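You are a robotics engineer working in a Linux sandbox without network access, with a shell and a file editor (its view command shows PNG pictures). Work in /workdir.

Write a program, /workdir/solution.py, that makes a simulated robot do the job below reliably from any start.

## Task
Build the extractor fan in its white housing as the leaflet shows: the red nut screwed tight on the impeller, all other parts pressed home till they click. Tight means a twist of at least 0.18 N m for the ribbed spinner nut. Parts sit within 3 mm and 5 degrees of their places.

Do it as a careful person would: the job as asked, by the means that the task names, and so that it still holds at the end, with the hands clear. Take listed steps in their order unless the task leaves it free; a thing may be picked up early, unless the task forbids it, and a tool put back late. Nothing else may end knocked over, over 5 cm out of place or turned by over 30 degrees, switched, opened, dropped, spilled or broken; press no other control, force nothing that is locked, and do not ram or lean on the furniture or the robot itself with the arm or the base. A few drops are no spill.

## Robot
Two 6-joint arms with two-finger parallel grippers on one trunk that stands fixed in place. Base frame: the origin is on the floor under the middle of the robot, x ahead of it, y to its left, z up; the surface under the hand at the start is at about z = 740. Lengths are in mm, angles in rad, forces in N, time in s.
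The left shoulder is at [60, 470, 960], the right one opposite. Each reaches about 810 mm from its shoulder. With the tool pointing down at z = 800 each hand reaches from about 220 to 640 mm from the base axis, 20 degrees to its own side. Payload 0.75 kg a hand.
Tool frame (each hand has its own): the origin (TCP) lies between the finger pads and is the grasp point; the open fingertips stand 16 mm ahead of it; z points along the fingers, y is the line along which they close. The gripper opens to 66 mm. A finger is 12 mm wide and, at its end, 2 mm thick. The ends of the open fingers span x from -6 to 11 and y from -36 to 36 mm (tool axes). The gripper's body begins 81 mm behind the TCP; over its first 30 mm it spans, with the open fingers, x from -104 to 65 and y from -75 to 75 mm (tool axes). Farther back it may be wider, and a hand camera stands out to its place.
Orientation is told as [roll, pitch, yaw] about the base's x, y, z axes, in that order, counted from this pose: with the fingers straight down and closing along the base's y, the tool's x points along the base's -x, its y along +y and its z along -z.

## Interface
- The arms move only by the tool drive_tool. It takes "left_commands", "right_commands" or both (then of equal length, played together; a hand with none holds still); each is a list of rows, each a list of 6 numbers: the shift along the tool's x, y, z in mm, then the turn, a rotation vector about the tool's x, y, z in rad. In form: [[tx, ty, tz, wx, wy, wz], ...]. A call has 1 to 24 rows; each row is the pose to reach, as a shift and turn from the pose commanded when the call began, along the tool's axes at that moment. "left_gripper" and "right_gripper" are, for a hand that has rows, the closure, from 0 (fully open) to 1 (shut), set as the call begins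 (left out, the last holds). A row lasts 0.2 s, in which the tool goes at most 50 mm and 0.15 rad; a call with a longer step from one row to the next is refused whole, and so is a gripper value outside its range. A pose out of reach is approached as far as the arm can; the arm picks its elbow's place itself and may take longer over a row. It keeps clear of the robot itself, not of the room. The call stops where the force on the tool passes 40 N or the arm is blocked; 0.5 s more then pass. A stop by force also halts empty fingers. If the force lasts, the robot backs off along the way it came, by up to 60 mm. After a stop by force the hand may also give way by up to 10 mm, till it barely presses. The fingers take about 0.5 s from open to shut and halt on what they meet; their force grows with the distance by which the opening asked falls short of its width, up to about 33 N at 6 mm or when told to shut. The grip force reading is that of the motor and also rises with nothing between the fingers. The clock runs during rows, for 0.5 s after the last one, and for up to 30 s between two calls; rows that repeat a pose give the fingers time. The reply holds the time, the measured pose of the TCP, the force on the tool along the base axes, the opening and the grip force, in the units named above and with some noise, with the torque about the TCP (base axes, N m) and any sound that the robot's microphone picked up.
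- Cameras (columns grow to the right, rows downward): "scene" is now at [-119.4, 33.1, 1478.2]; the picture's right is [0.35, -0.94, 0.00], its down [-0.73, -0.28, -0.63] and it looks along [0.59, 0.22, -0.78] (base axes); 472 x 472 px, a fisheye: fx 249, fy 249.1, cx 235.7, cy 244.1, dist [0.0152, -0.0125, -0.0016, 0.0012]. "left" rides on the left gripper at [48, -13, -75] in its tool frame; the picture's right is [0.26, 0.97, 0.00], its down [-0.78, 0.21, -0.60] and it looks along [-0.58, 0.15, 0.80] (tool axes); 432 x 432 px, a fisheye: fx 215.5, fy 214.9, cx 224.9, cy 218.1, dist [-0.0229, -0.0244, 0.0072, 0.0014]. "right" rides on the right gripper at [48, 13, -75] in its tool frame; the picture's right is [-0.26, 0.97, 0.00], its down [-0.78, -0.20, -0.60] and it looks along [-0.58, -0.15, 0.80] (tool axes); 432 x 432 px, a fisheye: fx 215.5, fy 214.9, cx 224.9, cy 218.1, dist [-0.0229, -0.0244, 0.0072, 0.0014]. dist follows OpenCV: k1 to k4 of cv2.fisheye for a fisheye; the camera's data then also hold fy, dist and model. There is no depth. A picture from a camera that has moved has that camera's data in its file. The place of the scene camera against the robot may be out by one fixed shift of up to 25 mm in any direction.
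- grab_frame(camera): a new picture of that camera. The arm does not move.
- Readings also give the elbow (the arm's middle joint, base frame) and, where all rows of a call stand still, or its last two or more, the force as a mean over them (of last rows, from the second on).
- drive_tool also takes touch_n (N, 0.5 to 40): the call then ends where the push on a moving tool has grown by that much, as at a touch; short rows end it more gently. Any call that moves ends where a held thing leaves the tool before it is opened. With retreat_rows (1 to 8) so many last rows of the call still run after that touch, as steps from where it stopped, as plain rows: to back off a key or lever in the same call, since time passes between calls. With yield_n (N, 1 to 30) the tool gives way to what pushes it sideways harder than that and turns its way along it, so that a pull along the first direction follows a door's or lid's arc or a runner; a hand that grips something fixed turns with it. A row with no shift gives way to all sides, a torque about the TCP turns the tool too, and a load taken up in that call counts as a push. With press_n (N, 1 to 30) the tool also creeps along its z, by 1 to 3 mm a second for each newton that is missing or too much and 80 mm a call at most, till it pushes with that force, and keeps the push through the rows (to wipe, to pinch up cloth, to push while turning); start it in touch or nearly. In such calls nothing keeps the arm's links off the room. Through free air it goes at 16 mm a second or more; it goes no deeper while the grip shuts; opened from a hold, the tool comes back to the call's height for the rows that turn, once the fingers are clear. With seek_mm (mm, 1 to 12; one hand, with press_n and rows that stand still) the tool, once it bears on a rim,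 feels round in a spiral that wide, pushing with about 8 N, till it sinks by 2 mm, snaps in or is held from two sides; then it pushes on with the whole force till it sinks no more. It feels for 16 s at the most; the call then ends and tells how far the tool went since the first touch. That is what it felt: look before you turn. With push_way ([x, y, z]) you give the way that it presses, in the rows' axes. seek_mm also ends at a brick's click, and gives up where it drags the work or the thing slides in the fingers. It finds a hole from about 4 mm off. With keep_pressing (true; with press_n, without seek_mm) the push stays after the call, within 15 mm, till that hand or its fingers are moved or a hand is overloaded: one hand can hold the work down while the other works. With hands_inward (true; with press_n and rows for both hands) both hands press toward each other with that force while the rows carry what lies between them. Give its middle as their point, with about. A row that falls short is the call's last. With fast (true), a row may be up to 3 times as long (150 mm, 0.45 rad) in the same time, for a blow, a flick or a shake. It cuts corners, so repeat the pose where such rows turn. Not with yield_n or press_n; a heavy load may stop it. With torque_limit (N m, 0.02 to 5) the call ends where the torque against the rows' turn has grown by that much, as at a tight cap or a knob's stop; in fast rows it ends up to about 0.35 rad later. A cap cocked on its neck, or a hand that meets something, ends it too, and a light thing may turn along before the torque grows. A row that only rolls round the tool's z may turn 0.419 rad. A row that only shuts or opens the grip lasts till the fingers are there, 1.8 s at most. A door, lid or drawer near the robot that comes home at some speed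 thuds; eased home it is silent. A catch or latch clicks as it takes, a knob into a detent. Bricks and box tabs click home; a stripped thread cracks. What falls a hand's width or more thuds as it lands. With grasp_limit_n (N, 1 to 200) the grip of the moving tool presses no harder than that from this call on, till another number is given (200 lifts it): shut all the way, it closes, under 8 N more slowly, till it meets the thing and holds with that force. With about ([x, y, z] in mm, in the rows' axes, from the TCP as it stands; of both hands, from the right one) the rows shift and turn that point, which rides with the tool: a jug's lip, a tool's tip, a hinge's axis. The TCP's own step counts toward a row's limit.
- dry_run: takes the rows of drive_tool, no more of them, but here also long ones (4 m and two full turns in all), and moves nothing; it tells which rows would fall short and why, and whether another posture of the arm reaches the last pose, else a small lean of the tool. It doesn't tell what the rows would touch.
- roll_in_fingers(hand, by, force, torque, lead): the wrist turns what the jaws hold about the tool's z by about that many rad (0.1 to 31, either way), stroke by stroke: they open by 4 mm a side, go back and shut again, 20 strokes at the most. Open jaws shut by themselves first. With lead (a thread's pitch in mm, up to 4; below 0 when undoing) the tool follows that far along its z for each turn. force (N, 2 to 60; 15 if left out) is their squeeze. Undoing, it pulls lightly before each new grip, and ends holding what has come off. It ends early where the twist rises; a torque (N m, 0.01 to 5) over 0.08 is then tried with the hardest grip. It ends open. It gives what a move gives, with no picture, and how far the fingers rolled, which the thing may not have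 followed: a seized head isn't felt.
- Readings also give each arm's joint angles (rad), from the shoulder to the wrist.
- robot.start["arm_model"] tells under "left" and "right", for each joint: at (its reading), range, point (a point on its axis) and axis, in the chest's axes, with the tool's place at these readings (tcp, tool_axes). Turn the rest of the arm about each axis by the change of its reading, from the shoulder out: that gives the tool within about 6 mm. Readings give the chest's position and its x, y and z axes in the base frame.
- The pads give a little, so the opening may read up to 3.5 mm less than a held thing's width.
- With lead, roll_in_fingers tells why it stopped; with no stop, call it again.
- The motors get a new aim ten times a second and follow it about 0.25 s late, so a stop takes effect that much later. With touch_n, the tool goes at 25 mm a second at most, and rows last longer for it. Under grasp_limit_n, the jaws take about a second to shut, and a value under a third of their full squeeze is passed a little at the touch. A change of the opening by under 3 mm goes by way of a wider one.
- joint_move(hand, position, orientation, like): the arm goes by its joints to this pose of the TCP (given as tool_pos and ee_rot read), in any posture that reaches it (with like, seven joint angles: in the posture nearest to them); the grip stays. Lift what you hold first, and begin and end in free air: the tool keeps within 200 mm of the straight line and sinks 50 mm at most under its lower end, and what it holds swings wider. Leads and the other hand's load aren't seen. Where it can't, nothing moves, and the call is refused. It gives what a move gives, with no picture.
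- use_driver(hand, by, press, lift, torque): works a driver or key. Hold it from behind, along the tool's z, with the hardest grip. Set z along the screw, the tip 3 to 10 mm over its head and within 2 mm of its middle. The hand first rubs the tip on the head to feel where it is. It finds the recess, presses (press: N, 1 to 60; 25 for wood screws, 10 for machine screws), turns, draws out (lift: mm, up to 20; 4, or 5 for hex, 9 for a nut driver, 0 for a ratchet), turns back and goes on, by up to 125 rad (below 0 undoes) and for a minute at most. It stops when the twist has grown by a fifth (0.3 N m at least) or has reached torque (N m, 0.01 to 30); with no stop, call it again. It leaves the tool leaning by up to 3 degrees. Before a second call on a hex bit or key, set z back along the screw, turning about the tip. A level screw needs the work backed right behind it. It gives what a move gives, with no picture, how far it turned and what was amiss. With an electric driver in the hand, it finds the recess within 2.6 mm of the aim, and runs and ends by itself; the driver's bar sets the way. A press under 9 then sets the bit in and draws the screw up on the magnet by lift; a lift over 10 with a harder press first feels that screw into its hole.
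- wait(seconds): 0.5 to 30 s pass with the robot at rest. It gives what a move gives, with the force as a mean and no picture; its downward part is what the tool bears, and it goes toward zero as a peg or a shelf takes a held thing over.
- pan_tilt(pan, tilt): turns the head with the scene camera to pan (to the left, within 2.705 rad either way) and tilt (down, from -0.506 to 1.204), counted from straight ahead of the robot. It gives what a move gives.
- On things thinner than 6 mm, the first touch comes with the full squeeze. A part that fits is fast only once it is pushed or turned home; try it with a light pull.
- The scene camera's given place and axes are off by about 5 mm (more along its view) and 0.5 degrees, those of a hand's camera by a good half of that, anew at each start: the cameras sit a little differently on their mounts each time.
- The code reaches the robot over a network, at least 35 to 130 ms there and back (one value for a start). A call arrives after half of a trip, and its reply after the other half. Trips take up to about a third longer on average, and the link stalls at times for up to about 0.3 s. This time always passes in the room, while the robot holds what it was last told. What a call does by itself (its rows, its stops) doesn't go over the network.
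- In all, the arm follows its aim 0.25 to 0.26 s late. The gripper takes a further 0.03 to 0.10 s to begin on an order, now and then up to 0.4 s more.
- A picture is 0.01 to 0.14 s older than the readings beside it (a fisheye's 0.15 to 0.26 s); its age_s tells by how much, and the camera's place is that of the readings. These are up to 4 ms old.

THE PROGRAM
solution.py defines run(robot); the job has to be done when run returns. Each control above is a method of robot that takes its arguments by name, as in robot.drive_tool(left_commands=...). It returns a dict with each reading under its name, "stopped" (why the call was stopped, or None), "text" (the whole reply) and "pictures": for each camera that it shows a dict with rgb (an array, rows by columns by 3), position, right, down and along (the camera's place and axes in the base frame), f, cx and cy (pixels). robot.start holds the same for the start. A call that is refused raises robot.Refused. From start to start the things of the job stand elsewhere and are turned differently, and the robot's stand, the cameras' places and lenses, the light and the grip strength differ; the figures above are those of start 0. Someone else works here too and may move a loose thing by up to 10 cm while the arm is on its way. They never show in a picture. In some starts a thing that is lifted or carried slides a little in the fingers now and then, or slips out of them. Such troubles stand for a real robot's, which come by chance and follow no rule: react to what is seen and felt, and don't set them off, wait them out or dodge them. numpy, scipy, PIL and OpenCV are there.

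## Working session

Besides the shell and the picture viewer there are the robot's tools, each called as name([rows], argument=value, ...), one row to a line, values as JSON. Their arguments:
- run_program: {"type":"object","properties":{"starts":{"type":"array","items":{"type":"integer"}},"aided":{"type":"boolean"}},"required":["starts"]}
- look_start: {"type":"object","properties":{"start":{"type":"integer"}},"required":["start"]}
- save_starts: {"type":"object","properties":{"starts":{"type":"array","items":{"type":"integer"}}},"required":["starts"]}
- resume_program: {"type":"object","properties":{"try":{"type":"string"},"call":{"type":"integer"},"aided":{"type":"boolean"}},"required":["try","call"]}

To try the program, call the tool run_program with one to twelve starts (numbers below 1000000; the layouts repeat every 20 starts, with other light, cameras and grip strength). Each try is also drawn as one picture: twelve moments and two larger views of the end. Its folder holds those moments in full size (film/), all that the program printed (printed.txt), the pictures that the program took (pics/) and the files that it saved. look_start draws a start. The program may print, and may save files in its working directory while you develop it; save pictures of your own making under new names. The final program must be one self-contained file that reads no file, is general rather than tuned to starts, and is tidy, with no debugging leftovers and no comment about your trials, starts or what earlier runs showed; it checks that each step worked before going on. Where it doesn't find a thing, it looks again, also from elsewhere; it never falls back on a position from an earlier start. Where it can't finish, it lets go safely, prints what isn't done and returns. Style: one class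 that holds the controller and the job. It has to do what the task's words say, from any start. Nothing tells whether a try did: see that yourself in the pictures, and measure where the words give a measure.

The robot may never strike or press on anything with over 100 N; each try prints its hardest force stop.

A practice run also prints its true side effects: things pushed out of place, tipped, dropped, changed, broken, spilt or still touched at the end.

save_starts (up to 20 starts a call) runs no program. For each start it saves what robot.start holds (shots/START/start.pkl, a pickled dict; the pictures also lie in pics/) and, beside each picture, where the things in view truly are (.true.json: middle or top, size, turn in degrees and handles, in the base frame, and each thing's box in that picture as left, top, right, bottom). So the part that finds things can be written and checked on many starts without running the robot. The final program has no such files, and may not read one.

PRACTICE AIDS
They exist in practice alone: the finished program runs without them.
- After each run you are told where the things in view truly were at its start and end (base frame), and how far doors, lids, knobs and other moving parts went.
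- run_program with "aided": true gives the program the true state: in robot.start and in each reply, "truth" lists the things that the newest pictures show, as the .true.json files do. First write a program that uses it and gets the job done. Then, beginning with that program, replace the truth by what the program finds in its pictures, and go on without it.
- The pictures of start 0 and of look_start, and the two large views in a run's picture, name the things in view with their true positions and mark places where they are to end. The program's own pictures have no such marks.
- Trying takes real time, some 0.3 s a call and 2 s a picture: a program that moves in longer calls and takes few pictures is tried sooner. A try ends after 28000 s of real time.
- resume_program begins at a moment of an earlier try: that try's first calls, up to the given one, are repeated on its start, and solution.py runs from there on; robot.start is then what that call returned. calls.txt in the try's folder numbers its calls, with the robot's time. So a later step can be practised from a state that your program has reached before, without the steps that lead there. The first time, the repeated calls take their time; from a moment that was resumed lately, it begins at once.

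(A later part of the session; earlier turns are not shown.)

```bash
cd /workdir; cat src/d_control.py src/e_seeing.py
```

```text
class Setback(Exception):
    """A step went wrong in a way that a fresh attempt may mend."""


class FanBuilder:
    """Calibrates and drives the two soft arms, finds the parts and puts the fan together."""

    def __init__(self, robot):
        self.robot = robot
        self.catches = 0
        self.setbacks = 0
        self.cracked = False
        self.arms = {hand: Record(offset=np.zeros(6), mount=MOUNT[hand], trim=np.zeros((2, 6)), q=None, aim=None,
                                  part=None, held=None, then=None, gripped=0., unsure=True, surveys=0)
                     for hand in HANDS}
        self.housing = shift(575, 0, TABLE + PLATE)
        self.sightings = []
        self.places = {}
        self.stock = (0, 1, 2, 3, 4)
        self.seated = []
        self.done = []
        self.take_reading(robot.start)
        for arm in self.arms.values():
            arm.aim = arm.q.copy()

    # ------------------------------------------------------------ readings and true poses

    def call(self, control, **arguments):
        """Uses one of the robot's controls, and notes where the arms are and how many catches were heard to take."""
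        reply = getattr(self.robot, control)(**arguments)
        for line in reply['text'].splitlines():
            if line.startswith('heard'):
                self.catches = max(self.catches + len(re.findall('snap|click', line)) - line.count('pop'), 0)
                self.cracked |= 'crack' in line
        if control != 'grab_frame':
            self.take_reading(reply)
        return reply

    def take_reading(self, reply):
        """Works out the joint angles from the tool's pose and the coarser joint readings together."""
        self.reply = reply
        for hand, arm in self.arms.items():
            axes = Rotation.from_euler('xyz', reply[hand + '_ee_rot']).as_matrix() @ DOWN
            coarse = np.delete(reply[hand + '_joint angles'], 2) * [-SIDE[hand], 1, 1, -SIDE[hand], 1, -SIDE[hand]]
            q = solve(hand, pose(axes, reply[hand + '_tool_pos']), coarse)
            firmness = jacobian(hand, q) * np.repeat([.01, .5], 3)[:, None]
            arm.q = q + np.linalg.solve(firmness.T @ firmness + np.eye(6), coarse - q)
            arm.width = reply[hand + '_grip_width']

    def true_angles(self, hand, q, offset=None):
        return q + (self.arms[hand].offset if offset is None else offset) + SAG * weight_torque(hand, q)

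    def tool(self, hand):
        """Where the tool truly is."""
        return forward(hand, self.true_angles(hand, self.arms[hand].q))

    def motor_angles(self, hand, T, near=None):
        """The readings at which the tool truly has pose T, or comes nearest to it with the elbow still bent."""
        true = solve(hand, T, near)
        q = true - self.arms[hand].offset - SAG * weight_torque(hand, true)
        return q if q[2] > .41 else solve(hand, forward(hand, q), q, spare=3.5)

    def reachable(self, hand, T, bend=.25, elbow=.45):
        """Whether a pose lies well within the joints' ranges, with elbow and wrist far enough from straight."""
        q, spare = self.motor_angles(hand, T), np.array([.07, .015, .07, .07, .07, .07])
        return bool((q > LOWEST + spare).all() and (q < HIGHEST - spare).all()
                    and q[2] > elbow and q[4] > bend and abs(q[3]) < 2.4)

    def obstacles(self, ignore=()):
        """The convex bodies on the table, each with its pose."""
        found = [(MODELS[name].hull, T) for name, T in self.places.items() if name not in ignore]
        if 'housing' not in ignore:
            found += [(body, self.housing) for body in [HOUSING.hull] + HOUSING.posts + HOUSING.bodies]
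        return found

    def hand_bodies(self, hand):
        tool = self.tool(hand)
        return [(body, tool) for body in finger_bodies(self.arms[hand].width) + HAND_BODIES]

    def hand_and_load(self, hand):
        arm = self.arms[hand]
        return self.hand_bodies(hand) + ([(MODELS[arm.part].hull, self.tool(hand) @ arm.held)] if arm.part else [])

    def room(self, T, width, obstacles):
        """How far a hand at pose T stays from the table and from the obstacles."""
        return clearance(apply(T, hand_skin(round(width))), obstacles)

    # ------------------------------------------------------------ moving

    def send(self, hand, aims, width=None, **options):
        """Plays a list of joint aims, one a row, splitting steps that are too long. Tells whether all were played."""
        arm = self.arms[hand]
        path, waiting = [arm.aim], [np.clip(aim, LOWEST, HIGHEST) for aim in aims[::-1]]
        while waiting:
            step = to_twist(inverse(forward(hand, path[-1])) @ forward(hand, waiting[-1]))
            if norm(step[:3]) > 47 or norm(step[3:]) > .14:
                waiting.append((path[-1] + waiting[-1]) / 2)
            else:
                path.append(waiting.pop())
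        if width is not None:
            options[hand + '_gripper'] = float(np.clip(1 - width / OPENING, 0, 1))
        for first in range(1, len(path), 24):
            back, part = inverse(forward(hand, arm.aim)), path[first:first + 24]
            options[hand + '_commands'] = [to_twist(back @ forward(hand, aim)).tolist() for aim in part]
            stopped = self.call('drive_tool', **options)['stopped']
            arm.aim = arm.q + slack(hand, arm.q)[0] if stopped else part[-1]
            arm.unsure |= bool(stopped)
            if arm.part and width is None and arm.width < arm.gripped / 2:
                name, arm.part = arm.part, None
                self.places[name] = pose(None, [*(self.tool(hand) @ arm.held)[:2, 3], TABLE])
                raise Setback(f'the {name} slipped out of the fingers')
            if stopped:
                return False
        return True

    def aim_exactly(self, hand, aim):
        """Gives the joints an aim close by in absolute terms; rows only add to the last one, and stray a little."""
        arm, T = self.arms[hand], forward(hand, np.clip(aim, LOWEST, HIGHEST))
        try:
            reply = self.call('joint_move', hand=hand, position=T[:3, 3].tolist(), like=self.reply[hand + '_joint angles'],
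                              orientation=Rotation.from_matrix(T[:3, :3] @ DOWN).as_euler('xyz').tolist())
        except self.robot.Refused as reason:
            self.note('refused', reason)
            return self.send(hand, [aim] * 2)
        arm.unsure = bool(reply['stopped'])
        arm.aim = arm.q + slack(hand, arm.q)[0] if arm.unsure else np.clip(aim, LOWEST, HIGHEST)
        return not arm.unsure

    def follow(self, hand, path, width=None, force=None, rest=1, exact=False, **options):
        """Takes the joints along a path, leading each by what its friction needs.

        With `force` the hand also bears down by so many N on what it touches; `exact` is for one step in free air.
        """
        arm = self.arms[hand]
        start, last, aims = arm.q, arm.q, []
        for q in path:
            way = np.sign(q - last) * (abs(q - last) > 2e-4)
            middle, half = slack(hand, q)
            aims.append(q + middle + arm.trim[0] + way * (half + arm.trim[1]))
            if force:
                aims[-1] -= 1e-3 * force * jacobian(hand, q)[2] / STIFFNESS
            last = np.where(way != 0, q, last)
        done = self.aim_exactly(hand, aims[-1]) if exact else self.send(hand, aims + aims[-1:] * rest, width, **options)
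        if done and force is None:
            miss = np.clip(last - arm.q, -.01, .01) * abs(way) + .003 * way * (abs(arm.q - start) < 3e-4)
            gain = .12 * (1 if exact else ramp(arm.q[2], .6, 1.))
            arm.trim = np.clip(arm.trim + gain * miss * [np.ones(6), way], -.008, .008)
        return done

    def move(self, hand, goal, speed=20., **options):
        """Straight to a true pose, at `speed` mm a row."""
        start, q = self.tool(hand), self.arms[hand].q
        gap = to_twist(inverse(start) @ goal)
        rows = int(max(norm(gap[:3]) / speed, norm(gap[3:]) / (speed * .004))) + 1
        path = []
        for k in range(rows):
            q = self.motor_angles(hand, between(start, goal, (k + 1) / rows), q)
            path.append(q)
        return self.follow(hand, path, **options)

    def correction(self, hand, goal, point, within):
        """How far `point` (tool frame) is from where the goal has it, and a change of few joints that mends it."""
        now = self.tool(hand)
        miss = np.r_[apply(goal, point) - apply(now, point), to_twist(goal @ inverse(now))[3:]] / within
        slope = jacobian(hand, self.arms[hand].q)
        slope[:3] += np.cross(slope[3:].T, now[:3, :3] @ point).T
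        slope /= within[:, None]
        free = np.ones(6, bool)
        for _ in range(6):
            change = np.zeros(6)
            change[free] = np.linalg.solve(slope[:, free].T @ slope[:, free] + 300 * np.eye(free.sum()),
                                           slope[:, free].T @ miss)
            effect = np.where(free, abs(change) * norm(slope.T), np.inf)
            if effect.min() > .5 or free.sum() == 1:
                break
            free[effect.argmin()] = False
        return miss, change * free

    def settle(self, hand, goal, across=.6, along=1.5, turn=.012, point=TIP, tries=8):
        """Creeps till `point` (tool frame) is where the goal has it, within so much across and along the vertical.

        Gives the miss that is left, as a multiple of those bounds.
        """
        within = np.array([across, across, along, turn, turn, turn])
        for left in range(tries, -1, -1):
            miss, change = self.correction(hand, goal, point, within)
            if abs(miss).max() < 1 or not left or not self.follow(hand, [self.arms[hand].q + change], exact=True):
                break
        self.note('settled', hand, tries - left, miss * within * [1, 1, 1, 57, 57, 57])
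        return abs(miss).max()

    def way(self, hand, start, goal, speed):
        """A path by the joints between two true poses, never lower than the straight way."""
        first, last = self.motor_angles(hand, start, self.arms[hand].q), self.motor_angles(hand, goal)
        gap = to_twist(inverse(start) @ goal)
        rows = int(max(norm(gap[:3]) / speed, max(norm(gap[3:]), abs(last - first).max()) / (speed * .0035))) + 1
        path = []
        for part in np.linspace(0, 1, rows + 1):
            q = first + (last - first) * part
            T = forward(hand, self.true_angles(hand, q))
            sunk = start[2, 3] + (goal[2, 3] - start[2, 3]) * part - T[2, 3]
            path.append(self.motor_angles(hand, shift(z=sunk) @ T, q) if sunk > .5 else q)
        return path

    def go(self, hand, goal, width=None, speed=35., first=True):
        """Up, across and down to a true pose, as low as keeps the hand and its load clear of everything.

        A hand that goes `first` has the other one, if that is empty, make way.
        """
        arm, other, start = self.arms[hand], OTHER[hand], self.tool(hand)
        points = hand_skin(round(max(arm.width, width or 0)))
        if arm.part:
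            points = np.r_[points, apply(arm.held, skin([MODELS[arm.part].hull]))]
        first = first and not self.arms[other].part
        obstacles = self.obstacles() + ([] if first else self.hand_and_load(other))
        options = []
        for level in max(start[2, 3], goal[2, 3]) + np.r_[-abs((goal - start)[2, 3]):160:15]:
            ends = [shift(z=max(level - T[2, 3], 0)) @ T for T in (start, goal)]
            path = [forward(hand, self.true_angles(hand, q)) for q in self.way(hand, *ends, 25.)]
            options.append((min(clearance(apply(T, points), obstacles) for T in path), ends, path))
            if options[-1][0] > (19 if arm.part else 14):
                break
        room, ends, path = max(options, key=lambda option: option[0] - .02 * option[1][0][2, 3])
        if first and any(distance(body, at, apply(T, points)) < 16 for body, at in self.hand_bodies(other)
                         for T in path + [goal, shift(z=-20) @ goal]):
            self.rest(other)
        self.note('go', hand, room, ends[1][2, 3] - goal[2, 3], goal)
        free = ends[0][2, 3] == start[2, 3] or self.move(hand, ends[0], rest=0)
        free = free and self.follow(hand, self.way(hand, self.tool(hand), ends[1], speed), width)
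        if free and arm.unsure:
            self.aim_exactly(hand, arm.aim)
        if not (free and (ends[1][2, 3] == goal[2, 3] or self.move(hand, goal))):
            raise Setback(f'the {hand} arm was stopped on its way')

    def lift(self, hand, height, speed=20.):
        return self.move(hand, shift(z=height) @ self.tool(hand), speed)

    def rest(self, hand):
        """Takes a hand out of the way, to its own side."""
        goal = pose(leaning(-20 * SIDE[hand], 10), [400, 330 * SIDE[hand], 980])
        if norm((goal - self.tool(hand))[:3, 3]) > 20:
            self.go(hand, goal, None if self.arms[hand].part else OPENING, first=False)

    def set_jaws(self, hand, width, rows=3, **options):
        return self.send(hand, [self.arms[hand].aim] * rows, width, **options)

    def bear(self, hand, force=0., **options):
        """Stays in place and bears down with `force`; with none, all load is off the hand."""
        return self.follow(hand, [self.arms[hand].q], force=force, **options)

    # ------------------------------------------------------------ seeing and calibrating

    def look(self, hand):
        """A picture from a hand at rest, with the camera's true pose and both hands as things that hide others."""
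        arm = self.arms[hand]
        self.call('wait', seconds=.5)
        picture = make_picture(self.call('grab_frame', camera=hand)['pictures'][hand])
        picture.hand, picture.q = hand, arm.q.copy()
        picture.pose = self.tool(hand) @ arm.mount
        picture.blockers = [(body, T, 1.5) for body, T in self.hand_bodies(hand)[:2] + self.hand_bodies(OTHER[hand])]
        self.note('picture', picture)
        return picture

    def viewpoint(self, hand, target, distance, axes, below=0.):
        """The tool pose with these axes whose camera sees `target` from that far, `below` degrees under its axis."""
        camera = pose(axes) @ self.arms[hand].mount
        sight = rotation(np.radians(below) * axes[:, 1]) @ camera[:3, 2]
        return pose(axes, target - distance * sight - camera[:3, 3])

    def drawn_in(self, hand, goal):
        """A pose, shifted toward the shoulder as far as the arm needs it."""
        poses = [shift(*way * unit(SHOULDER[hand] - goal[:3, 3])[:2]) @ goal for way in range(0, 200, 5)]
        return next((T for T in poses if self.reachable(hand, T)), goal)

    def sight_housing(self, picture, rough):
        """Fits the housing in a picture and keeps the camera's pose against it for the calibration."""
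        T, loose = self.housing, np.array([30, 30, 30, .2, .2, .2])
        if rough:
            edges, pixels = slide_into_place(picture, HOUSING, T, 44, (-.1, -.05, 0, .05, .1), (.92, 1, 1.08))
            if pixels is None:
                return False
            T = pose_from_pixels(picture, edges.points, pixels, T, np.array([3, 3, 3, .006, .006, .006]))
        found = fit([picture], HOUSING, T, loose, (10, 7, 5, 3, 2, 2) if rough else (6, 4, 2.5, 2))
        self.note('housing', picture.hand, found.share, found.count)
        if found.share < .45 or found.count < 80:
            return False
        noise = np.linalg.inv(found.information + np.diag(loose ** -2)) + np.diag([.2] * 3 + [.001] * 3) ** 2
        self.sightings.append(Record(hand=picture.hand, q=picture.q, seen=inverse(picture.pose) @ found.pose,
                                     whiten=np.linalg.cholesky(np.linalg.inv(noise)).T))
        return True

    def calibrate(self):
        """Fits joint offsets, camera mounts and the housing's pose to all sightings."""
        spread = np.r_[30, 30, 4, .05, np.tile([.03, .02, .04, .08, .08, .08, 2, 2, 2, .006, .006, .006], 2)]
        sagged = [self.true_angles(s.hand, s.q, 0.) for s in self.sightings]

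        def unpack(x):
            housing = pose(rot_z(x[3]), x[:3] + [575, 0, TABLE + PLATE])
            return housing, {hand: (x[at:at + 6], MOUNT[hand] @ from_twist(x[at + 6:at + 12]))
                             for hand, at in zip(HANDS, (4, 16))}

        def errors(x):
            housing, arms = unpack(x)
            return np.array([s.whiten @ to_twist(inverse(forward(s.hand, q + arms[s.hand][0]) @ arms[s.hand][1] @ s.seen)
                                                 @ housing) for s, q in zip(self.sightings, sagged)])

        x, trust = np.zeros(len(spread)), np.ones(len(self.sightings))
        for turn in range(6):
            error = errors(x)
            slope = np.stack([(errors(x + nudge) - error) * 1e3 for nudge in np.diag(spread) * 1e-3], -1)
            if turn > 1:
                trust = 1 / np.sqrt(1 + norm(error) ** 2 / 25)
            slope = (slope * trust[:, None, None]).reshape(-1, len(x))
            pull = slope.T @ (error * trust[:, None]).ravel() + x / spread
            x = x - spread * np.linalg.solve(slope.T @ slope + np.eye(len(x)), pull)
        self.housing, arms = unpack(x)
        for hand, arm in self.arms.items():
            arm.offset, arm.mount = arms[hand]
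        self.note('calibrated', x[:4], np.degrees(x[4:10]), x[10:13], np.degrees(x[16:22]), x[22:25], norm(error))

    def learn_arms(self):
        """Looks at the housing from many sides with each hand, and calibrates on that."""
        views = ((40, 20, 0, 300), (5, 15, 10, 260), (40, 25, 0, 190), (75, 20, -10, 230), (40, 5, -25, 220),
                 (10, 30, 0, 170), (45, 35, 20, 210), (70, 10, 15, 190), (35, 10, 0, 170))
        for hand in HANDS:
            self.aim_exactly(hand, self.arms[hand].aim)
            self.rest(hand)
        for hand in HANDS:
            side = SIDE[hand]
            for number, (heading, lean, sway, distance) in enumerate(views):
                goal = self.viewpoint(hand, self.housing[:3, 3], distance, leaning(-side * heading, lean, side * sway))
                goal[2, 3] = max(goal[2, 3], TABLE + PLATE + 70)
                self.follow(hand, self.way(hand, self.tool(hand), self.drawn_in(hand, goal), 35.))
                if self.sight_housing(self.look(hand), rough=number < 5):
                    self.calibrate()
            self.rest(hand)
            if sum(sighting.hand == hand for sighting in self.sightings) < 5:
                raise Setback(f'the {hand} camera did not find the housing')

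    # ------------------------------------------------------------ finding things

    def model(self, name):
        return stand_model(self.stock) if name == 'stand' else MODELS[name]

    def hiders(self, ignore=()):
        """What may hide a part from a camera."""
        return [(body, T, 1.) for name, T in self.places.items() if name not in ignore
                for body in MODELS[name].bodies or [MODELS[name].hull]]

    def spot(self, pictures, name, places):
        """Searches these places on the table for a thing; notes where it is, if the pictures leave no doubt.

        After a setback it may also have fallen over.
        """
        model = self.model(name)
        for picture in pictures:
            if picture.classes is None:
                picture.blockers = picture.blockers + [(HOUSING.hull, self.housing, 3.)]
                picture.classes = colour_classes(picture, TABLE)
        for other, T in self.places.items():
            places = places[norm(places[:, :2] - T[:2, 3]) > (45 if other == 'impeller' else 20)]
        yaws = np.arange(-6, 6) * np.pi / 12 if model.period == np.pi else [0]
        falls = FALLS.get(name, []) if self.setbacks else []
        candidates = []
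        for score, T in search(pictures, model.marks[::2] if falls and name == 'motor' else model.marks, places, yaws):
            starts = [T @ start for start in model.starts]
            starts += [laid(model, turn[:3, :3] @ axes, T[:3, 3]) for axes in falls
                       for turn in (model.starts if axes is UPSIDE_DOWN else turns(16, 2 * np.pi))]
            fits = [self.refine(pictures, name, start, (8, 6, 4, 2.5, 1.5), rise=1.) for start in starts]
            found = max(fits, key=lambda option: option.count * option.share * badge_weight(pictures, name, option.pose))
            self.note('spot', name, score, found.share, found.count, found.pose, found.pose[:3, 2], sorted({(round(f.count * f.share*badge_weight(pictures, name, f.pose)), *np.round(f.pose[:3, 2]).astype(int)) for f in fits})[::-1][:4] if falls else '')
            if (score > .6 and convincing(name, found)
                    or any(convincing(name, self.refine([picture], name, found.pose)) for picture in pictures)):
                candidates.append((score * found.share ** 2, found.pose))
        if candidates:
            self.places[name] = max(candidates, key=lambda candidate: candidate[0])[1]
        return bool(candidates)

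    def refine(self, pictures, name, T, reaches=(5, 3, 2, 1.5), rise=2.):
        """Fits a part that rests on the table; upside down on its knobs it may lean."""
        model, vertical = self.model(name), abs(T[2, :3]).round()
        leaning_over = .2 * (T[2, 2] < -.9 and model.period > 0)
        spread = np.r_[np.where(vertical, rise, 6), np.where(vertical, .3 * (model.period > 0 or not vertical[2]), leaning_over)]
        return fit(pictures, model, T, spread, reaches, self.hiders([name]), shift(z=TABLE - foot(model, T)) @ T)

    def survey(self, hand, names):
        """Looks over one side of the table from above, each time from other places."""
        side, pictures = SIDE[hand], []
        inward, turn = ((0, 0), (120, -15), (60, 15))[self.arms[hand].surveys % 3]
        self.arms[hand].surveys += 1
        for y, z, heading, lean in ((375, 980, 10, -10), (225, 980, 10, -10), (300, 1020, 40, 10), (375, 1020, 70, 10)):
            goal = pose(leaning(-side * (heading + turn), lean), [500 - inward, side * (y - inward), z])
            self.go(hand, self.drawn_in(hand, goal), OPENING)
            pictures.append(self.look(hand))
        for name in names:
            self.spot(pictures, name, grid(np.arange(240, 880, 4.), np.arange(-100, 580, 4.) * side, TABLE))

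    def look_around(self, name, closely=False):
        """Looks for a thing about where it was last seen, or `closely` at its sides. Tells whether it was found."""
        place, pictures = np.r_[self.places[name][:2, 3], TABLE], []
        hand = min(HANDS, key=lambda option: norm(place - SHOULDER[option]) + 1e3 * bool(self.arms[option].part))
        for turn, lean, below in ((-50, 20, 10), (0, 5, 16), (50, 20, 10)) if closely else ((-15, 5, 16), (20, 5, 16)):
            goals = [self.drawn_in(hand, self.viewpoint(hand, place, far, leaning(bearing(hand, place) + turn, lean), below))
                     for far in range(180 if closely else 300 if name == 'cover' else 240, 331, 30)]
            self.go(hand, next((T for T in goals if self.room(T, OPENING, self.obstacles()) > 20), goals[-1]), OPENING)
            pictures.append(self.look(hand))
        del self.places[name]
        around = np.arange(-10, 11) * 3. if closely else np.arange(-45, 46) * 3.
        return self.spot(pictures, name, grid(place[0] + around, place[1] + around, TABLE))

    def locate(self, name):
        """Finds a loose thing: near where it was, or else anywhere on the table; and how it lies, if it may have fallen."""
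        if name in self.places:
            self.look_around(name)
        for hand in HANDS[::1 if name in ('motor', 'impeller', 'stand') else -1]:
            if name not in self.places:
                self.survey(hand, [name])
        if name in self.places and name in FALLS and self.setbacks:
            self.look_around(name, closely=True)
        if name not in self.places:
            raise Setback(f'the {name} was not found')

    def align(self, picture, blockers):
        """Corrects a picture's camera pose by what it shows of the housing, or of the cover on it."""
        model = MODELS['cover'] if 'cover' in self.seated else HOUSING
        found = fit([picture], model, self.housing, np.array([1, 1, 1, .004, .004, .004]), (5, 3, 2, 1.5), blockers)
        self.note('align', picture.hand, found.share, found.count, to_twist(inverse(self.housing) @ found.pose) * [1, 1, 1, 57, 57, 57])
        if found.count > 40:
            picture.pose = self.housing @ inverse(found.pose) @ picture.pose

    def watch(self, hand, target, busy):
        """Brings a hand to where its camera sees `target`, clear of the other hand at the poses `busy`."""
        worker = self.arms[OTHER[hand]]
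        others = [(body, T) for T in busy for body in finger_bodies(OPENING) + HAND_BODIES] + self.obstacles()
        others += [(MODELS[worker.part].hull, T @ worker.held) for T in busy if worker.part]
        views = product((170, 200, 230, 270), np.roll((60, 75, 45, 90, 30), -2 * self.setbacks), (37, 45, 30, 20))
        for distance, heading, lean in views:
            goal = self.viewpoint(hand, target, distance, leaning(-SIDE[hand] * heading, lean), 12)
            if self.reachable(hand, goal) and self.room(goal, OPENING, others) > 22:
                self.note('watch', hand, distance, heading, lean)
                self.go(hand, goal, OPENING, first=False)
                return self.bear(hand)
        self.rest(hand)

    def measure(self, name, likely, cameras, spread, others=(), reaches=(8, 5, 3, 2, 1.5)):
        """Fits a part near one of its `likely` poses, or of the `others`, as seen against the housing; or None."""
        model, T = MODELS[name], likely[0]
        pictures = [self.look(camera) for camera in cameras]
        hiders = self.hiders([name, 'cover'])
        for picture in pictures:
            self.align(picture, [(model.hull, T, 2.)] + hiders)
        if 'cover' in self.seated:
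            hiders += [(tooth, self.housing, 0.) for tooth in MODELS['cover'].teeth]
        spread = np.array(spread) * [1, 1, 1, 1, 1, model.period > 0]
        fits = [fit(pictures, model, guess, spread, reaches, hiders) for guess in (*likely, *others)]
        found = fits[np.argmax([option.count * option.share * (1.2 if k < len(likely) else 1) for k, option in enumerate(fits)])]
        self.note('measure', name, found.share, found.count, to_twist(inverse(T) @ found.pose) * [1, 1, 1, 57, 57, 57],
                  inverse(self.housing) @ found.pose, [int(f.count * f.share) for f in fits])
        return found.pose if convincing(name, found, .8 if name == 'cover' else 1) else None

    def measure_held(self, hand, cameras=HANDS):
        """Finds how a part sits in the fingers, in which it may have slid or turned."""
        arm = self.arms[hand]
        self.bear(hand)
        tool = self.tool(hand)
        slat = arm.part in SLATS
        slides = [shift(z=z) @ tool @ pose(rot_y(angle), TIP - rot_y(angle) @ TIP) @ arm.held @ shift(y=y)
                  for z, angle, y in product((0, -5, 5)[:2 + slat], (0, -.11, .11, -.24, .24)[:3 + 2 * slat], (0, -9, 9)[:1 + 2 * slat])][1:]
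        spread = [1, 4, 3, .06, .003, .006] if slat else [4, 4, 4, .06, .06, .06]
        likely = [tool @ arm.held @ shift(x) for x in ((0, -1.5, 1.5) if slat else (0,))]
        found = self.measure(arm.part, likely, cameras, spread, slides)
        if found is not None:
            arm.held = inverse(self.tool(hand)) @ found
        return found is not None
```

```bash
cd /workdir; cat src/f_handling.py
```

```text
    # ------------------------------------------------------------ picking up and putting down

    def plan_grip(self, hand, name, fitting):
        """The best grip on a part where it stands, and with `fitting` one that serves at its seat too; or None."""
        job, place = JOBS[name], self.places[name]
        obstacles, toward = self.obstacles([name]), bearing(hand, place[:3, 3])
        square = MODELS[name].period == np.pi
        sides, leans = [(0, job.across)], job.leans
        if not fitting:
            leans += tuple(lean for lean in (35, 50, 28, 56, 20, 62) if lean not in leans)
            sides += [(90, np.ptp(MODELS[name].hull.corners[:, 0]))] * (name in ('timer', 'switch'))
        if square:
            headings = [(toward + wrap(np.degrees(yaw_of(place)) + side - toward, 180) + turn, side, across, abs(turn))
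                        for side, across in sides for turn in range(-27, 28, 3) if abs(turn) < 7 or not fitting]
        else:
            headings = [(toward + turn, 0, job.across, abs(turn) / 25) for turn in range(-90, 91, 10)]
        options = []
        for (heading, side, across, cost), (rank, lean), spare in product(headings, enumerate(leans), (34, 18)):
            facing = pose(rot_z(np.radians(heading)), place[:3, 3])
            goal = pose(leaning(heading, lean), apply(facing, job.corner) - leaning(heading, lean) @ TIP)
            if self.reachable(hand, goal):
                grip = Record(hand=hand, goal=goal, across=across, width=min(across + spare, OPENING), fitting=fitting,
                              then=None, held=inverse(goal) @ (facing @ pose(rot_z(np.radians(side))) if square else place))
                room = self.room(goal, grip.width, obstacles)
                if room > 0:
                    options.append((cost + side / 4 + rank - spare / 10 - 4 * min(room, 9), grip))
        return next((grip for _, grip in sorted(options, key=lambda option: option[0])
                     if not fitting or self.seat_for(hand, name, grip.held) is not None), None)

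    def plan_rescue(self, hand, name):
        """A grip on a fallen part, with the pose to put it down in; or None.

        That pose is upright if a quarter turn of the hand can do it, else on its side with its top toward the arm.
        """
        model, place, obstacles = MODELS[name], self.places[name], self.obstacles([name])
        centre, leans, grips = apply(place, middle(model)), (50, -40, 42, -32, 30, 15, 0, -15, 56, 62), []
        for askew, lean, axis, way in product((0, 12, -12, 24, -24), leans, range(3), (90, -90)):
            across = np.ptp(model.hull.corners[:, axis])
            if abs(place[2, axis]) < .5 and across < 50:
                square = leaning(np.degrees(np.arctan2(place[1, axis], place[0, axis])) + way, lean)
                rise = max(-7 if lean < 55 else -2.5, TABLE + 2.5 - centre[2]) + 6.5 * abs(square[2, 0])
                aligned = pose(square, centre - square @ [3.5, 0, TIP[2] - rise / square[2, 2]])
                grip = Record(hand=hand, goal=turned(aligned, rot_z(np.radians(askew)), centre), across=across,
                              width=min(across + 24, OPENING), fitting=False, held=inverse(aligned) @ place)
                if self.reachable(hand, grip.goal) and self.room(grip.goal, grip.width, obstacles) > 3:
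                    grips.append(grip)
        spots = sorted(self.free_spots(hand, name), key=lambda spot: abs(norm(spot - SHOULDER[hand]) - 500))[:4]
        for standing, grip, spot, lean in product((True, False), grips, spots, leans):
            for turn in sorted(range(-180, 180, 20), key=abs):
                axes = leaning(bearing(hand, spot) + turn, lean) @ grip.held[:3, :3]
                handy = abs(axes[2]).max() > .95 > abs(axes[2, 2]) and axes[:, 2] @ unit(SHOULDER[hand] - spot) > .3
                if upright(axes) if standing else handy:
                    grip.then = laid(model, axes, spot)
                    if self.suits(hand, name, grip.then @ inverse(grip.held), grip.across):
                        return grip

    def pose_for(self, hand, name, held, place, ignore=()):
        """A held part's pose at a place, turned so that the arm reaches it best and has room there; or None."""
        heading = heading_of(pose(held[:3, :3].T))
        askew = heading * (MODELS[name].period == np.pi)
        for turn in sorted(range(72, -73, -12), key=lambda option: abs(wrap(option - askew, 180))):
            T = pose(rot_z(np.radians(bearing(hand, place) + turn - heading)), place)
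            if self.suits(hand, name, T @ inverse(held), JOBS[name].across, ignore):
                return T

    def suits(self, hand, name, tool, across, ignore=()):
        """Whether the hand reaches this pose easily and can let go of the part there."""
        obstacles = self.obstacles([name, 'motor', 'impeller', *ignore])
        return (self.reachable(hand, tool, bend=.3) and self.reachable(hand, shift(z=30) @ tool)
                and self.room(tool, min(across + JOBS[name].play, OPENING), obstacles) > 1)

    def seat_for(self, hand, name, held):
        """A held part's pose in the fan, or None if the hand can't put it there with this grip."""
        seat = self.housing @ shift(*JOBS[name].seat)
        if MODELS[name].period != np.pi:
            return self.pose_for(hand, name, held, seat[:3, 3], ['housing'] * (JOBS[name].seat[2] < 0))
        if self.suits(hand, name, seat @ inverse(held), JOBS[name].across):
            return seat

    def close_in(self, hand, name, goal, width, heights):
        """Takes the hand down by stages to a grip on a loose thing, with an eye on that.

        Gives the grip as corrected on the way, or None if the thing is not where it was thought to be or the hand
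        did not get there.
        """
        planned, pictures = self.places[name], []
        self.go(hand, shift(z=heights[0]) @ goal, OPENING)
        for height in heights[1:]:
            pictures.append(self.look(hand))
            found = self.refine(pictures, name, self.places[name], (8, 5, 3, 2, 1.5)[len(pictures) > 1:]).pose
            newest = self.refine(pictures[-1:], name, found)
            self.note('near', name, newest.share, newest.count, norm((newest.pose - found)[:3, 3]), found)
            shaded = name == 'stand' and len(pictures) > 1
            if not convincing(name, newest, .5 if shaded else 1) or norm((newest.pose - found)[:3, 3]) > 4:
                self.lift(hand, 70 - height)
                return self.locate(name)
            self.places[name] = found
            change = shift(*(found - planned)[:3, 3]) if name == 'impeller' else found @ inverse(planned)
            if norm((change @ goal - goal)[:3, 3]) > 12 or abs(yaw_of(change)) > .1:
                self.lift(hand, 70 - height)
                return None
            if height:
                self.move(hand, shift(z=height) @ change @ goal, width=width)
        if self.settle(hand, change @ goal, across=1., along=1., turn=.017) < 3:
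            return change @ goal
        self.lift(hand, 70)

    def pick(self, name, grip):
        """Grips a part where it is. Tells whether it is in the fingers."""
        hand, arm = grip.hand, self.arms[grip.hand]
        goal = self.close_in(hand, name, grip.goal, grip.width, (70, 30, 6, 0))
        if goal is None:
            return False
        self.bear(hand, width=grip.across + 10, rest=0)
        self.set_jaws(hand, 0, 3, grasp_limit_n=200)
        self.note('gripped', name, arm.width)
        if not -5 < arm.width - grip.across < (1 if grip.fitting else 14):
            self.set_jaws(hand, grip.width)
            self.lift(hand, 60)
            self.locate(name)
            return False
        place = self.places.pop(name)
        arm.part, arm.gripped, arm.then = name, arm.width, grip.then
        arm.held = inverse(self.tool(hand)) @ (place if name == 'impeller' else goal @ grip.held)
        arm.held[1, 3] = grip.held[1, 3]
        return True

    def best_grip(self, name):
        """A grip on a part where it is, if possible one that serves at its seat too; or None."""
        hand = JOBS[name].hand
        if name not in self.places:
            return None
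        if not upright(self.places[name]):
            return self.plan_rescue(hand, name) or self.plan_rescue(OTHER[hand], name)
        return (self.plan_grip(hand, name, True) or self.plan_grip(hand, name, False)
                or self.plan_grip(OTHER[hand], name, False))

    def make_room(self, name):
        """Sets aside a loose part that keeps the hands from this one."""
        for other in [part for part in JOBS if part in self.places and part not in self.seated + [name]]:
            place = self.places.pop(other)
            helps = self.best_grip(name)
            self.places[other] = place
            grip = helps and self.best_grip(other)
            if grip and self.pick(other, grip):
                return self.put_down(grip.hand)

    def fetch(self, name):
        """Takes a part in the hand that fits it, by way of a handier place if need be. Gives its seat."""
        arm = self.arms[JOBS[name].hand]
        if self.setbacks and not any(option.part for option in self.arms.values()):
            self.locate(name)
        for _ in range(10):
            seat = self.seat_for(JOBS[name].hand, name, arm.held) if arm.part == name and arm.then is None else None
            if seat is not None:
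                return seat
            for hand in HANDS:
                if self.arms[hand].part:
                    self.put_down(hand)
            grip = self.best_grip(name)
            if not grip:
                self.locate(name)
                grip = self.best_grip(name)
            if not grip:
                self.make_room(name)
            elif self.pick(name, grip) and not grip.fitting:
                self.put_down(grip.hand)
        raise Setback(f'the {name} could not be picked up')

    def release(self, hand):
        """Lets go of the held part where it is, and lifts the hand off it.

        A tipped slat is wedged in its slots and would pry the cover up if the hand's weight came off it first.
        """
        arm = self.arms[hand]
        self.bear(hand, 2.5 * (arm.part in SLATS))
        name, arm.part = arm.part, None
        self.places[name] = self.tool(hand) @ arm.held
        self.set_jaws(hand, min(arm.gripped + JOBS[name].play, OPENING))
        self.lift(hand, 35)

    def free_spots(self, hand, name):
        """Places on the table with room for a part, first those that both hands reach."""
        needed, obstacles = min(norm(MODELS[name].hull.corners[:, :2]).max() + 40, 135), self.obstacles([name])
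        spots = grid((350, 380, 410, 320), np.array([0, 40, -40, 80, -80, 140, 200, 280]) * SIDE[hand], TABLE)
        return [spot for spot in spots if min(distance(body, T, spot[None] + [0, 0, 10]) for body, T in obstacles) > needed]

    def free_place(self, hand):
        """A pose in which the hand can stand its part on the table; or None."""
        arm = self.arms[hand]
        places = (self.pose_for(hand, arm.part, arm.held, spot) for spot in self.free_spots(hand, arm.part))
        return next((place for place in places if place is not None), None)

    def put_down(self, hand):
        """Stands the held part on a free spot; or puts it where it was meant to go next, and sees how it lies then."""
        arm = self.arms[hand]
        name, place = arm.part, self.free_place(hand) if arm.then is None else arm.then
        if place is None:
            raise Setback(f'there is no room to put the {name} down')
        self.go(hand, shift(z=25) @ place @ inverse(arm.held), speed=25)
        self.approach(hand, place, 5, within=2.)
        self.lower(hand, place, -4, 2., step=2.)
        self.release(hand)
        self.places[name] = place
        if arm.then is not None:
            self.locate(name)

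    # ------------------------------------------------------------ putting in

    def offset(self, hand, seat):
        """How far the held part is from its seat, along the base's axes."""
        return (self.tool(hand) @ self.arms[hand].held - seat)[:3, 3]

    def step_to(self, hand, part, force=None):
        """One short move that takes the held part to a pose, bearing down with `force` if that is given."""
        arm = self.arms[hand]
        return self.follow(hand, [self.motor_angles(hand, part @ inverse(arm.held), arm.q)], force=force)

    def approach(self, hand, seat, height, within=.7, point=(0, 0, 0)):
        """Brings the held part down, or up, to `height` above its seat, and lines a `point` of it up there."""
        arm = self.arms[hand]
        if self.offset(hand, seat)[2] > height + 9:
            self.move(hand, shift(z=height + 6) @ seat @ inverse(arm.held), speed=10)
        self.step_to(hand, shift(z=height + .4 * max(self.offset(hand, seat)[2] - height, 0)) @ seat)
        if self.settle(hand, shift(z=height) @ seat @ inverse(arm.held), within, point=apply(arm.held, point)) > 5:
            self.lift(hand, 20, 6)
            raise Setback(f'the {hand} hand did not line up')

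    def lower(self, hand, seat, until, limit, force=0., step=3., enough=0.):
        """Lowers the held part toward its seat till it is at height `until` or bears `limit` N.

        With `enough`, it goes on after a click till it bears that much, and under load it does not steer sideways.
        """
        height, catches = self.offset(hand, seat)[2], self.catches
        for _ in range(40):
            if self.catches > catches:
                limit = min(limit, enough)
            if height < until or (self.catches > catches and not enough):
                break
            aside = self.offset(hand, seat)[:2] * bool(enough and force > 4)
            moved = self.step_to(hand, shift(*aside, height - (step if force < 6 else 1)) @ seat, force)
            before, height = height, self.offset(hand, seat)[2]
            self.note('lower', force, self.offset(hand, seat), self.arms[hand].width)
            if not moved:
                break
            if before - height < .3 * step:
                if force >= limit:
                    break
                force = min(force + max(2.5, force / 4), limit)
            elif before - height > .8 * step:
                force = max(force - 2.5, 0)
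        return height

    def swung(self, hand, T, way):
        """Pose T after the arm's waist has swung it so many mm to the left."""
        return turned(T, rot_z(way / norm((T[:3, 3] - SHOULDER[hand])[:2])), SHOULDER[hand])

    def sweep(self, hand, seat, start, until, pull=21):
        """Draws the held part, bearing lightly, from `start` mm beside its seat across it, till it sinks or has passed.

        Only the waist turns for this: it is the softest joint, so the part stays where its seat catches it.
        """
        catches, aside = self.catches, self.swung(hand, seat, np.sign(start))[:3, 3] - seat[:3, 3]
        for way in np.sign(start) * np.arange(0, -pull - 1, -3):
            place = self.offset(hand, seat)
            self.note('sweep', way, place)
            if place[2] < until or place @ aside < -3 or self.catches > catches:
                break
            self.step_to(hand, shift(z=place[2] - 2) @ self.swung(hand, seat, way), 2.5)

    def present(self, hand, seat):
        """Holds the part over its seat, where both cameras measure it."""
        arm = self.arms[hand]
        height = JOBS[arm.part].hover
        hover = shift(z=height) @ seat @ inverse(arm.held)
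        self.go(hand, hover, speed=25)
        self.watch(OTHER[hand], apply(seat, [0, 0, height]), [shift(z=z) @ hover for z in (-height, 0, 20, 40)])
        self.settle(hand, hover, across=2, along=3, turn=.03, tries=3)
        if not self.measure_held(hand):
            arm.then = self.free_place(hand) if self.setbacks and arm.part not in SLATS else None
            raise Setback(f'the {arm.part} was not seen in the fingers')

    def insert(self, hand, seat):
        """Feels the held part past the rim of its seat and pushes it home."""
        name = self.arms[hand].part
        job, outward = JOBS[name], unit((seat[:3, 3] - SHOULDER[hand]) * [1, 1, 0])
        entered = job.rim - 5
        for out, aside in ((0, 0), (0, 2), (1.3, 2), (-1.3, 2), (0, -2), (2.4, 2), (-2.4, 2)):
            aim, catches = shift(*out * outward) @ seat, self.catches
            self.approach(hand, self.swung(hand, aim, aside), job.rim + 3)
            self.lower(hand, self.swung(hand, aim, aside), entered, 2.5, step=2.5)
            if aside and self.catches <= catches:
                self.sweep(hand, aim, aside, entered)
            if self.catches <= catches:
                self.lower(hand, aim, entered, min(job.limit, 8), 2.5)
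            if self.catches <= catches and self.offset(hand, seat)[2] < job.rim - 1:
                self.lower(hand, aim, -6, job.limit, 2.5)
            if self.offset(hand, seat)[2] < (3.5 if name == 'impeller' else entered + (3 if self.catches > catches else 1)):
                return
        self.lift(hand, job.hover - self.offset(hand, seat)[2], 6)
        raise Setback(f'the {name} did not go into its seat')

    def press(self, name, limit, drag=0):
        """Presses on a seated part with the shut fingers, and draws it `drag` mm to the left meanwhile.

        A narrow top is pressed with the sloping side of the fingertips, which needs less exact an aim.
        """
        job = JOBS[name]
        hand, narrow = 'right' if name in SLATS else job.hand, job.across < 10
        point = apply(self.places[name], job.button)
        axes = leaning(bearing(hand, point), 55) if narrow else leaning(bearing(hand, point) + 20 * SIDE[hand], 42)
        point += narrow * (4 * unit(axes[:, 2] * [1, 1, 0]) - [0, 0, 1])
        goal, seat = pose(axes, point - axes @ TIP), pose(None, point)
        self.go(hand, shift(z=25) @ goal, 0)
        self.arms[hand].held = inverse(goal) @ seat
        self.approach(hand, seat, 11 if drag else 5, within=1.)
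        self.lower(hand, seat, -6, limit, enough=FIRMLY)
        for way in steps(0, drag, 3) if drag else ():
            self.step_to(hand, shift(y=way, z=self.offset(hand, seat)[2] - 1) @ seat, limit)
        self.bear(hand)
        self.lift(hand, 25)

    def press_hub(self, limit):
        """Presses the motor home by the impeller's hub, since a push on the nut does not work its catch."""
        hand, seat = JOBS['nut'].hand, shift(z=-1.5) @ self.housing
        axes = leaning(bearing(hand, seat[:3, 3]), 46)
        goal = pose(axes, seat[:3, 3] - axes @ TIP)
        self.go(hand, shift(z=45) @ goal, 40)
        self.arms[hand].held = inverse(goal) @ seat
        self.approach(hand, seat, 5, within=1.)
        self.bear(hand, 0., width=0, grasp_limit_n=2)
        self.lower(hand, seat, -6, limit, step=2.)
        self.bear(hand, width=40)
        self.lift(hand, 45)

    def press_home(self, name):
        """Presses a part, and any that may have come loose meanwhile, till all catches have been heard to take.

        A click may also pass unheard: a slat that is seen to be down is home when no press brings another.
        """
        wanted = sum(part not in ('impeller', 'nut') for part in self.seated)
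        suspects = [part for part in self.seated[::-1] if part not in ('impeller', 'nut')]
        if 'cover' in self.seated:
            suspects = list(dict.fromkeys([name, 'cover'] + suspects[:suspects.index('cover')]))
        for limit, part in product((10., 16.), suspects):
            if self.catches < wanted and part == 'motor' and 'impeller' in self.seated:
                self.press_hub(limit)
            elif self.catches < wanted:
                self.press(part, 10. if part in SLATS else limit)
        if self.catches < wanted and not (name in SLATS and self.slat_is_down(name)):
            raise Setback(f'the {name} did not click home')
        self.catches = wanted
```

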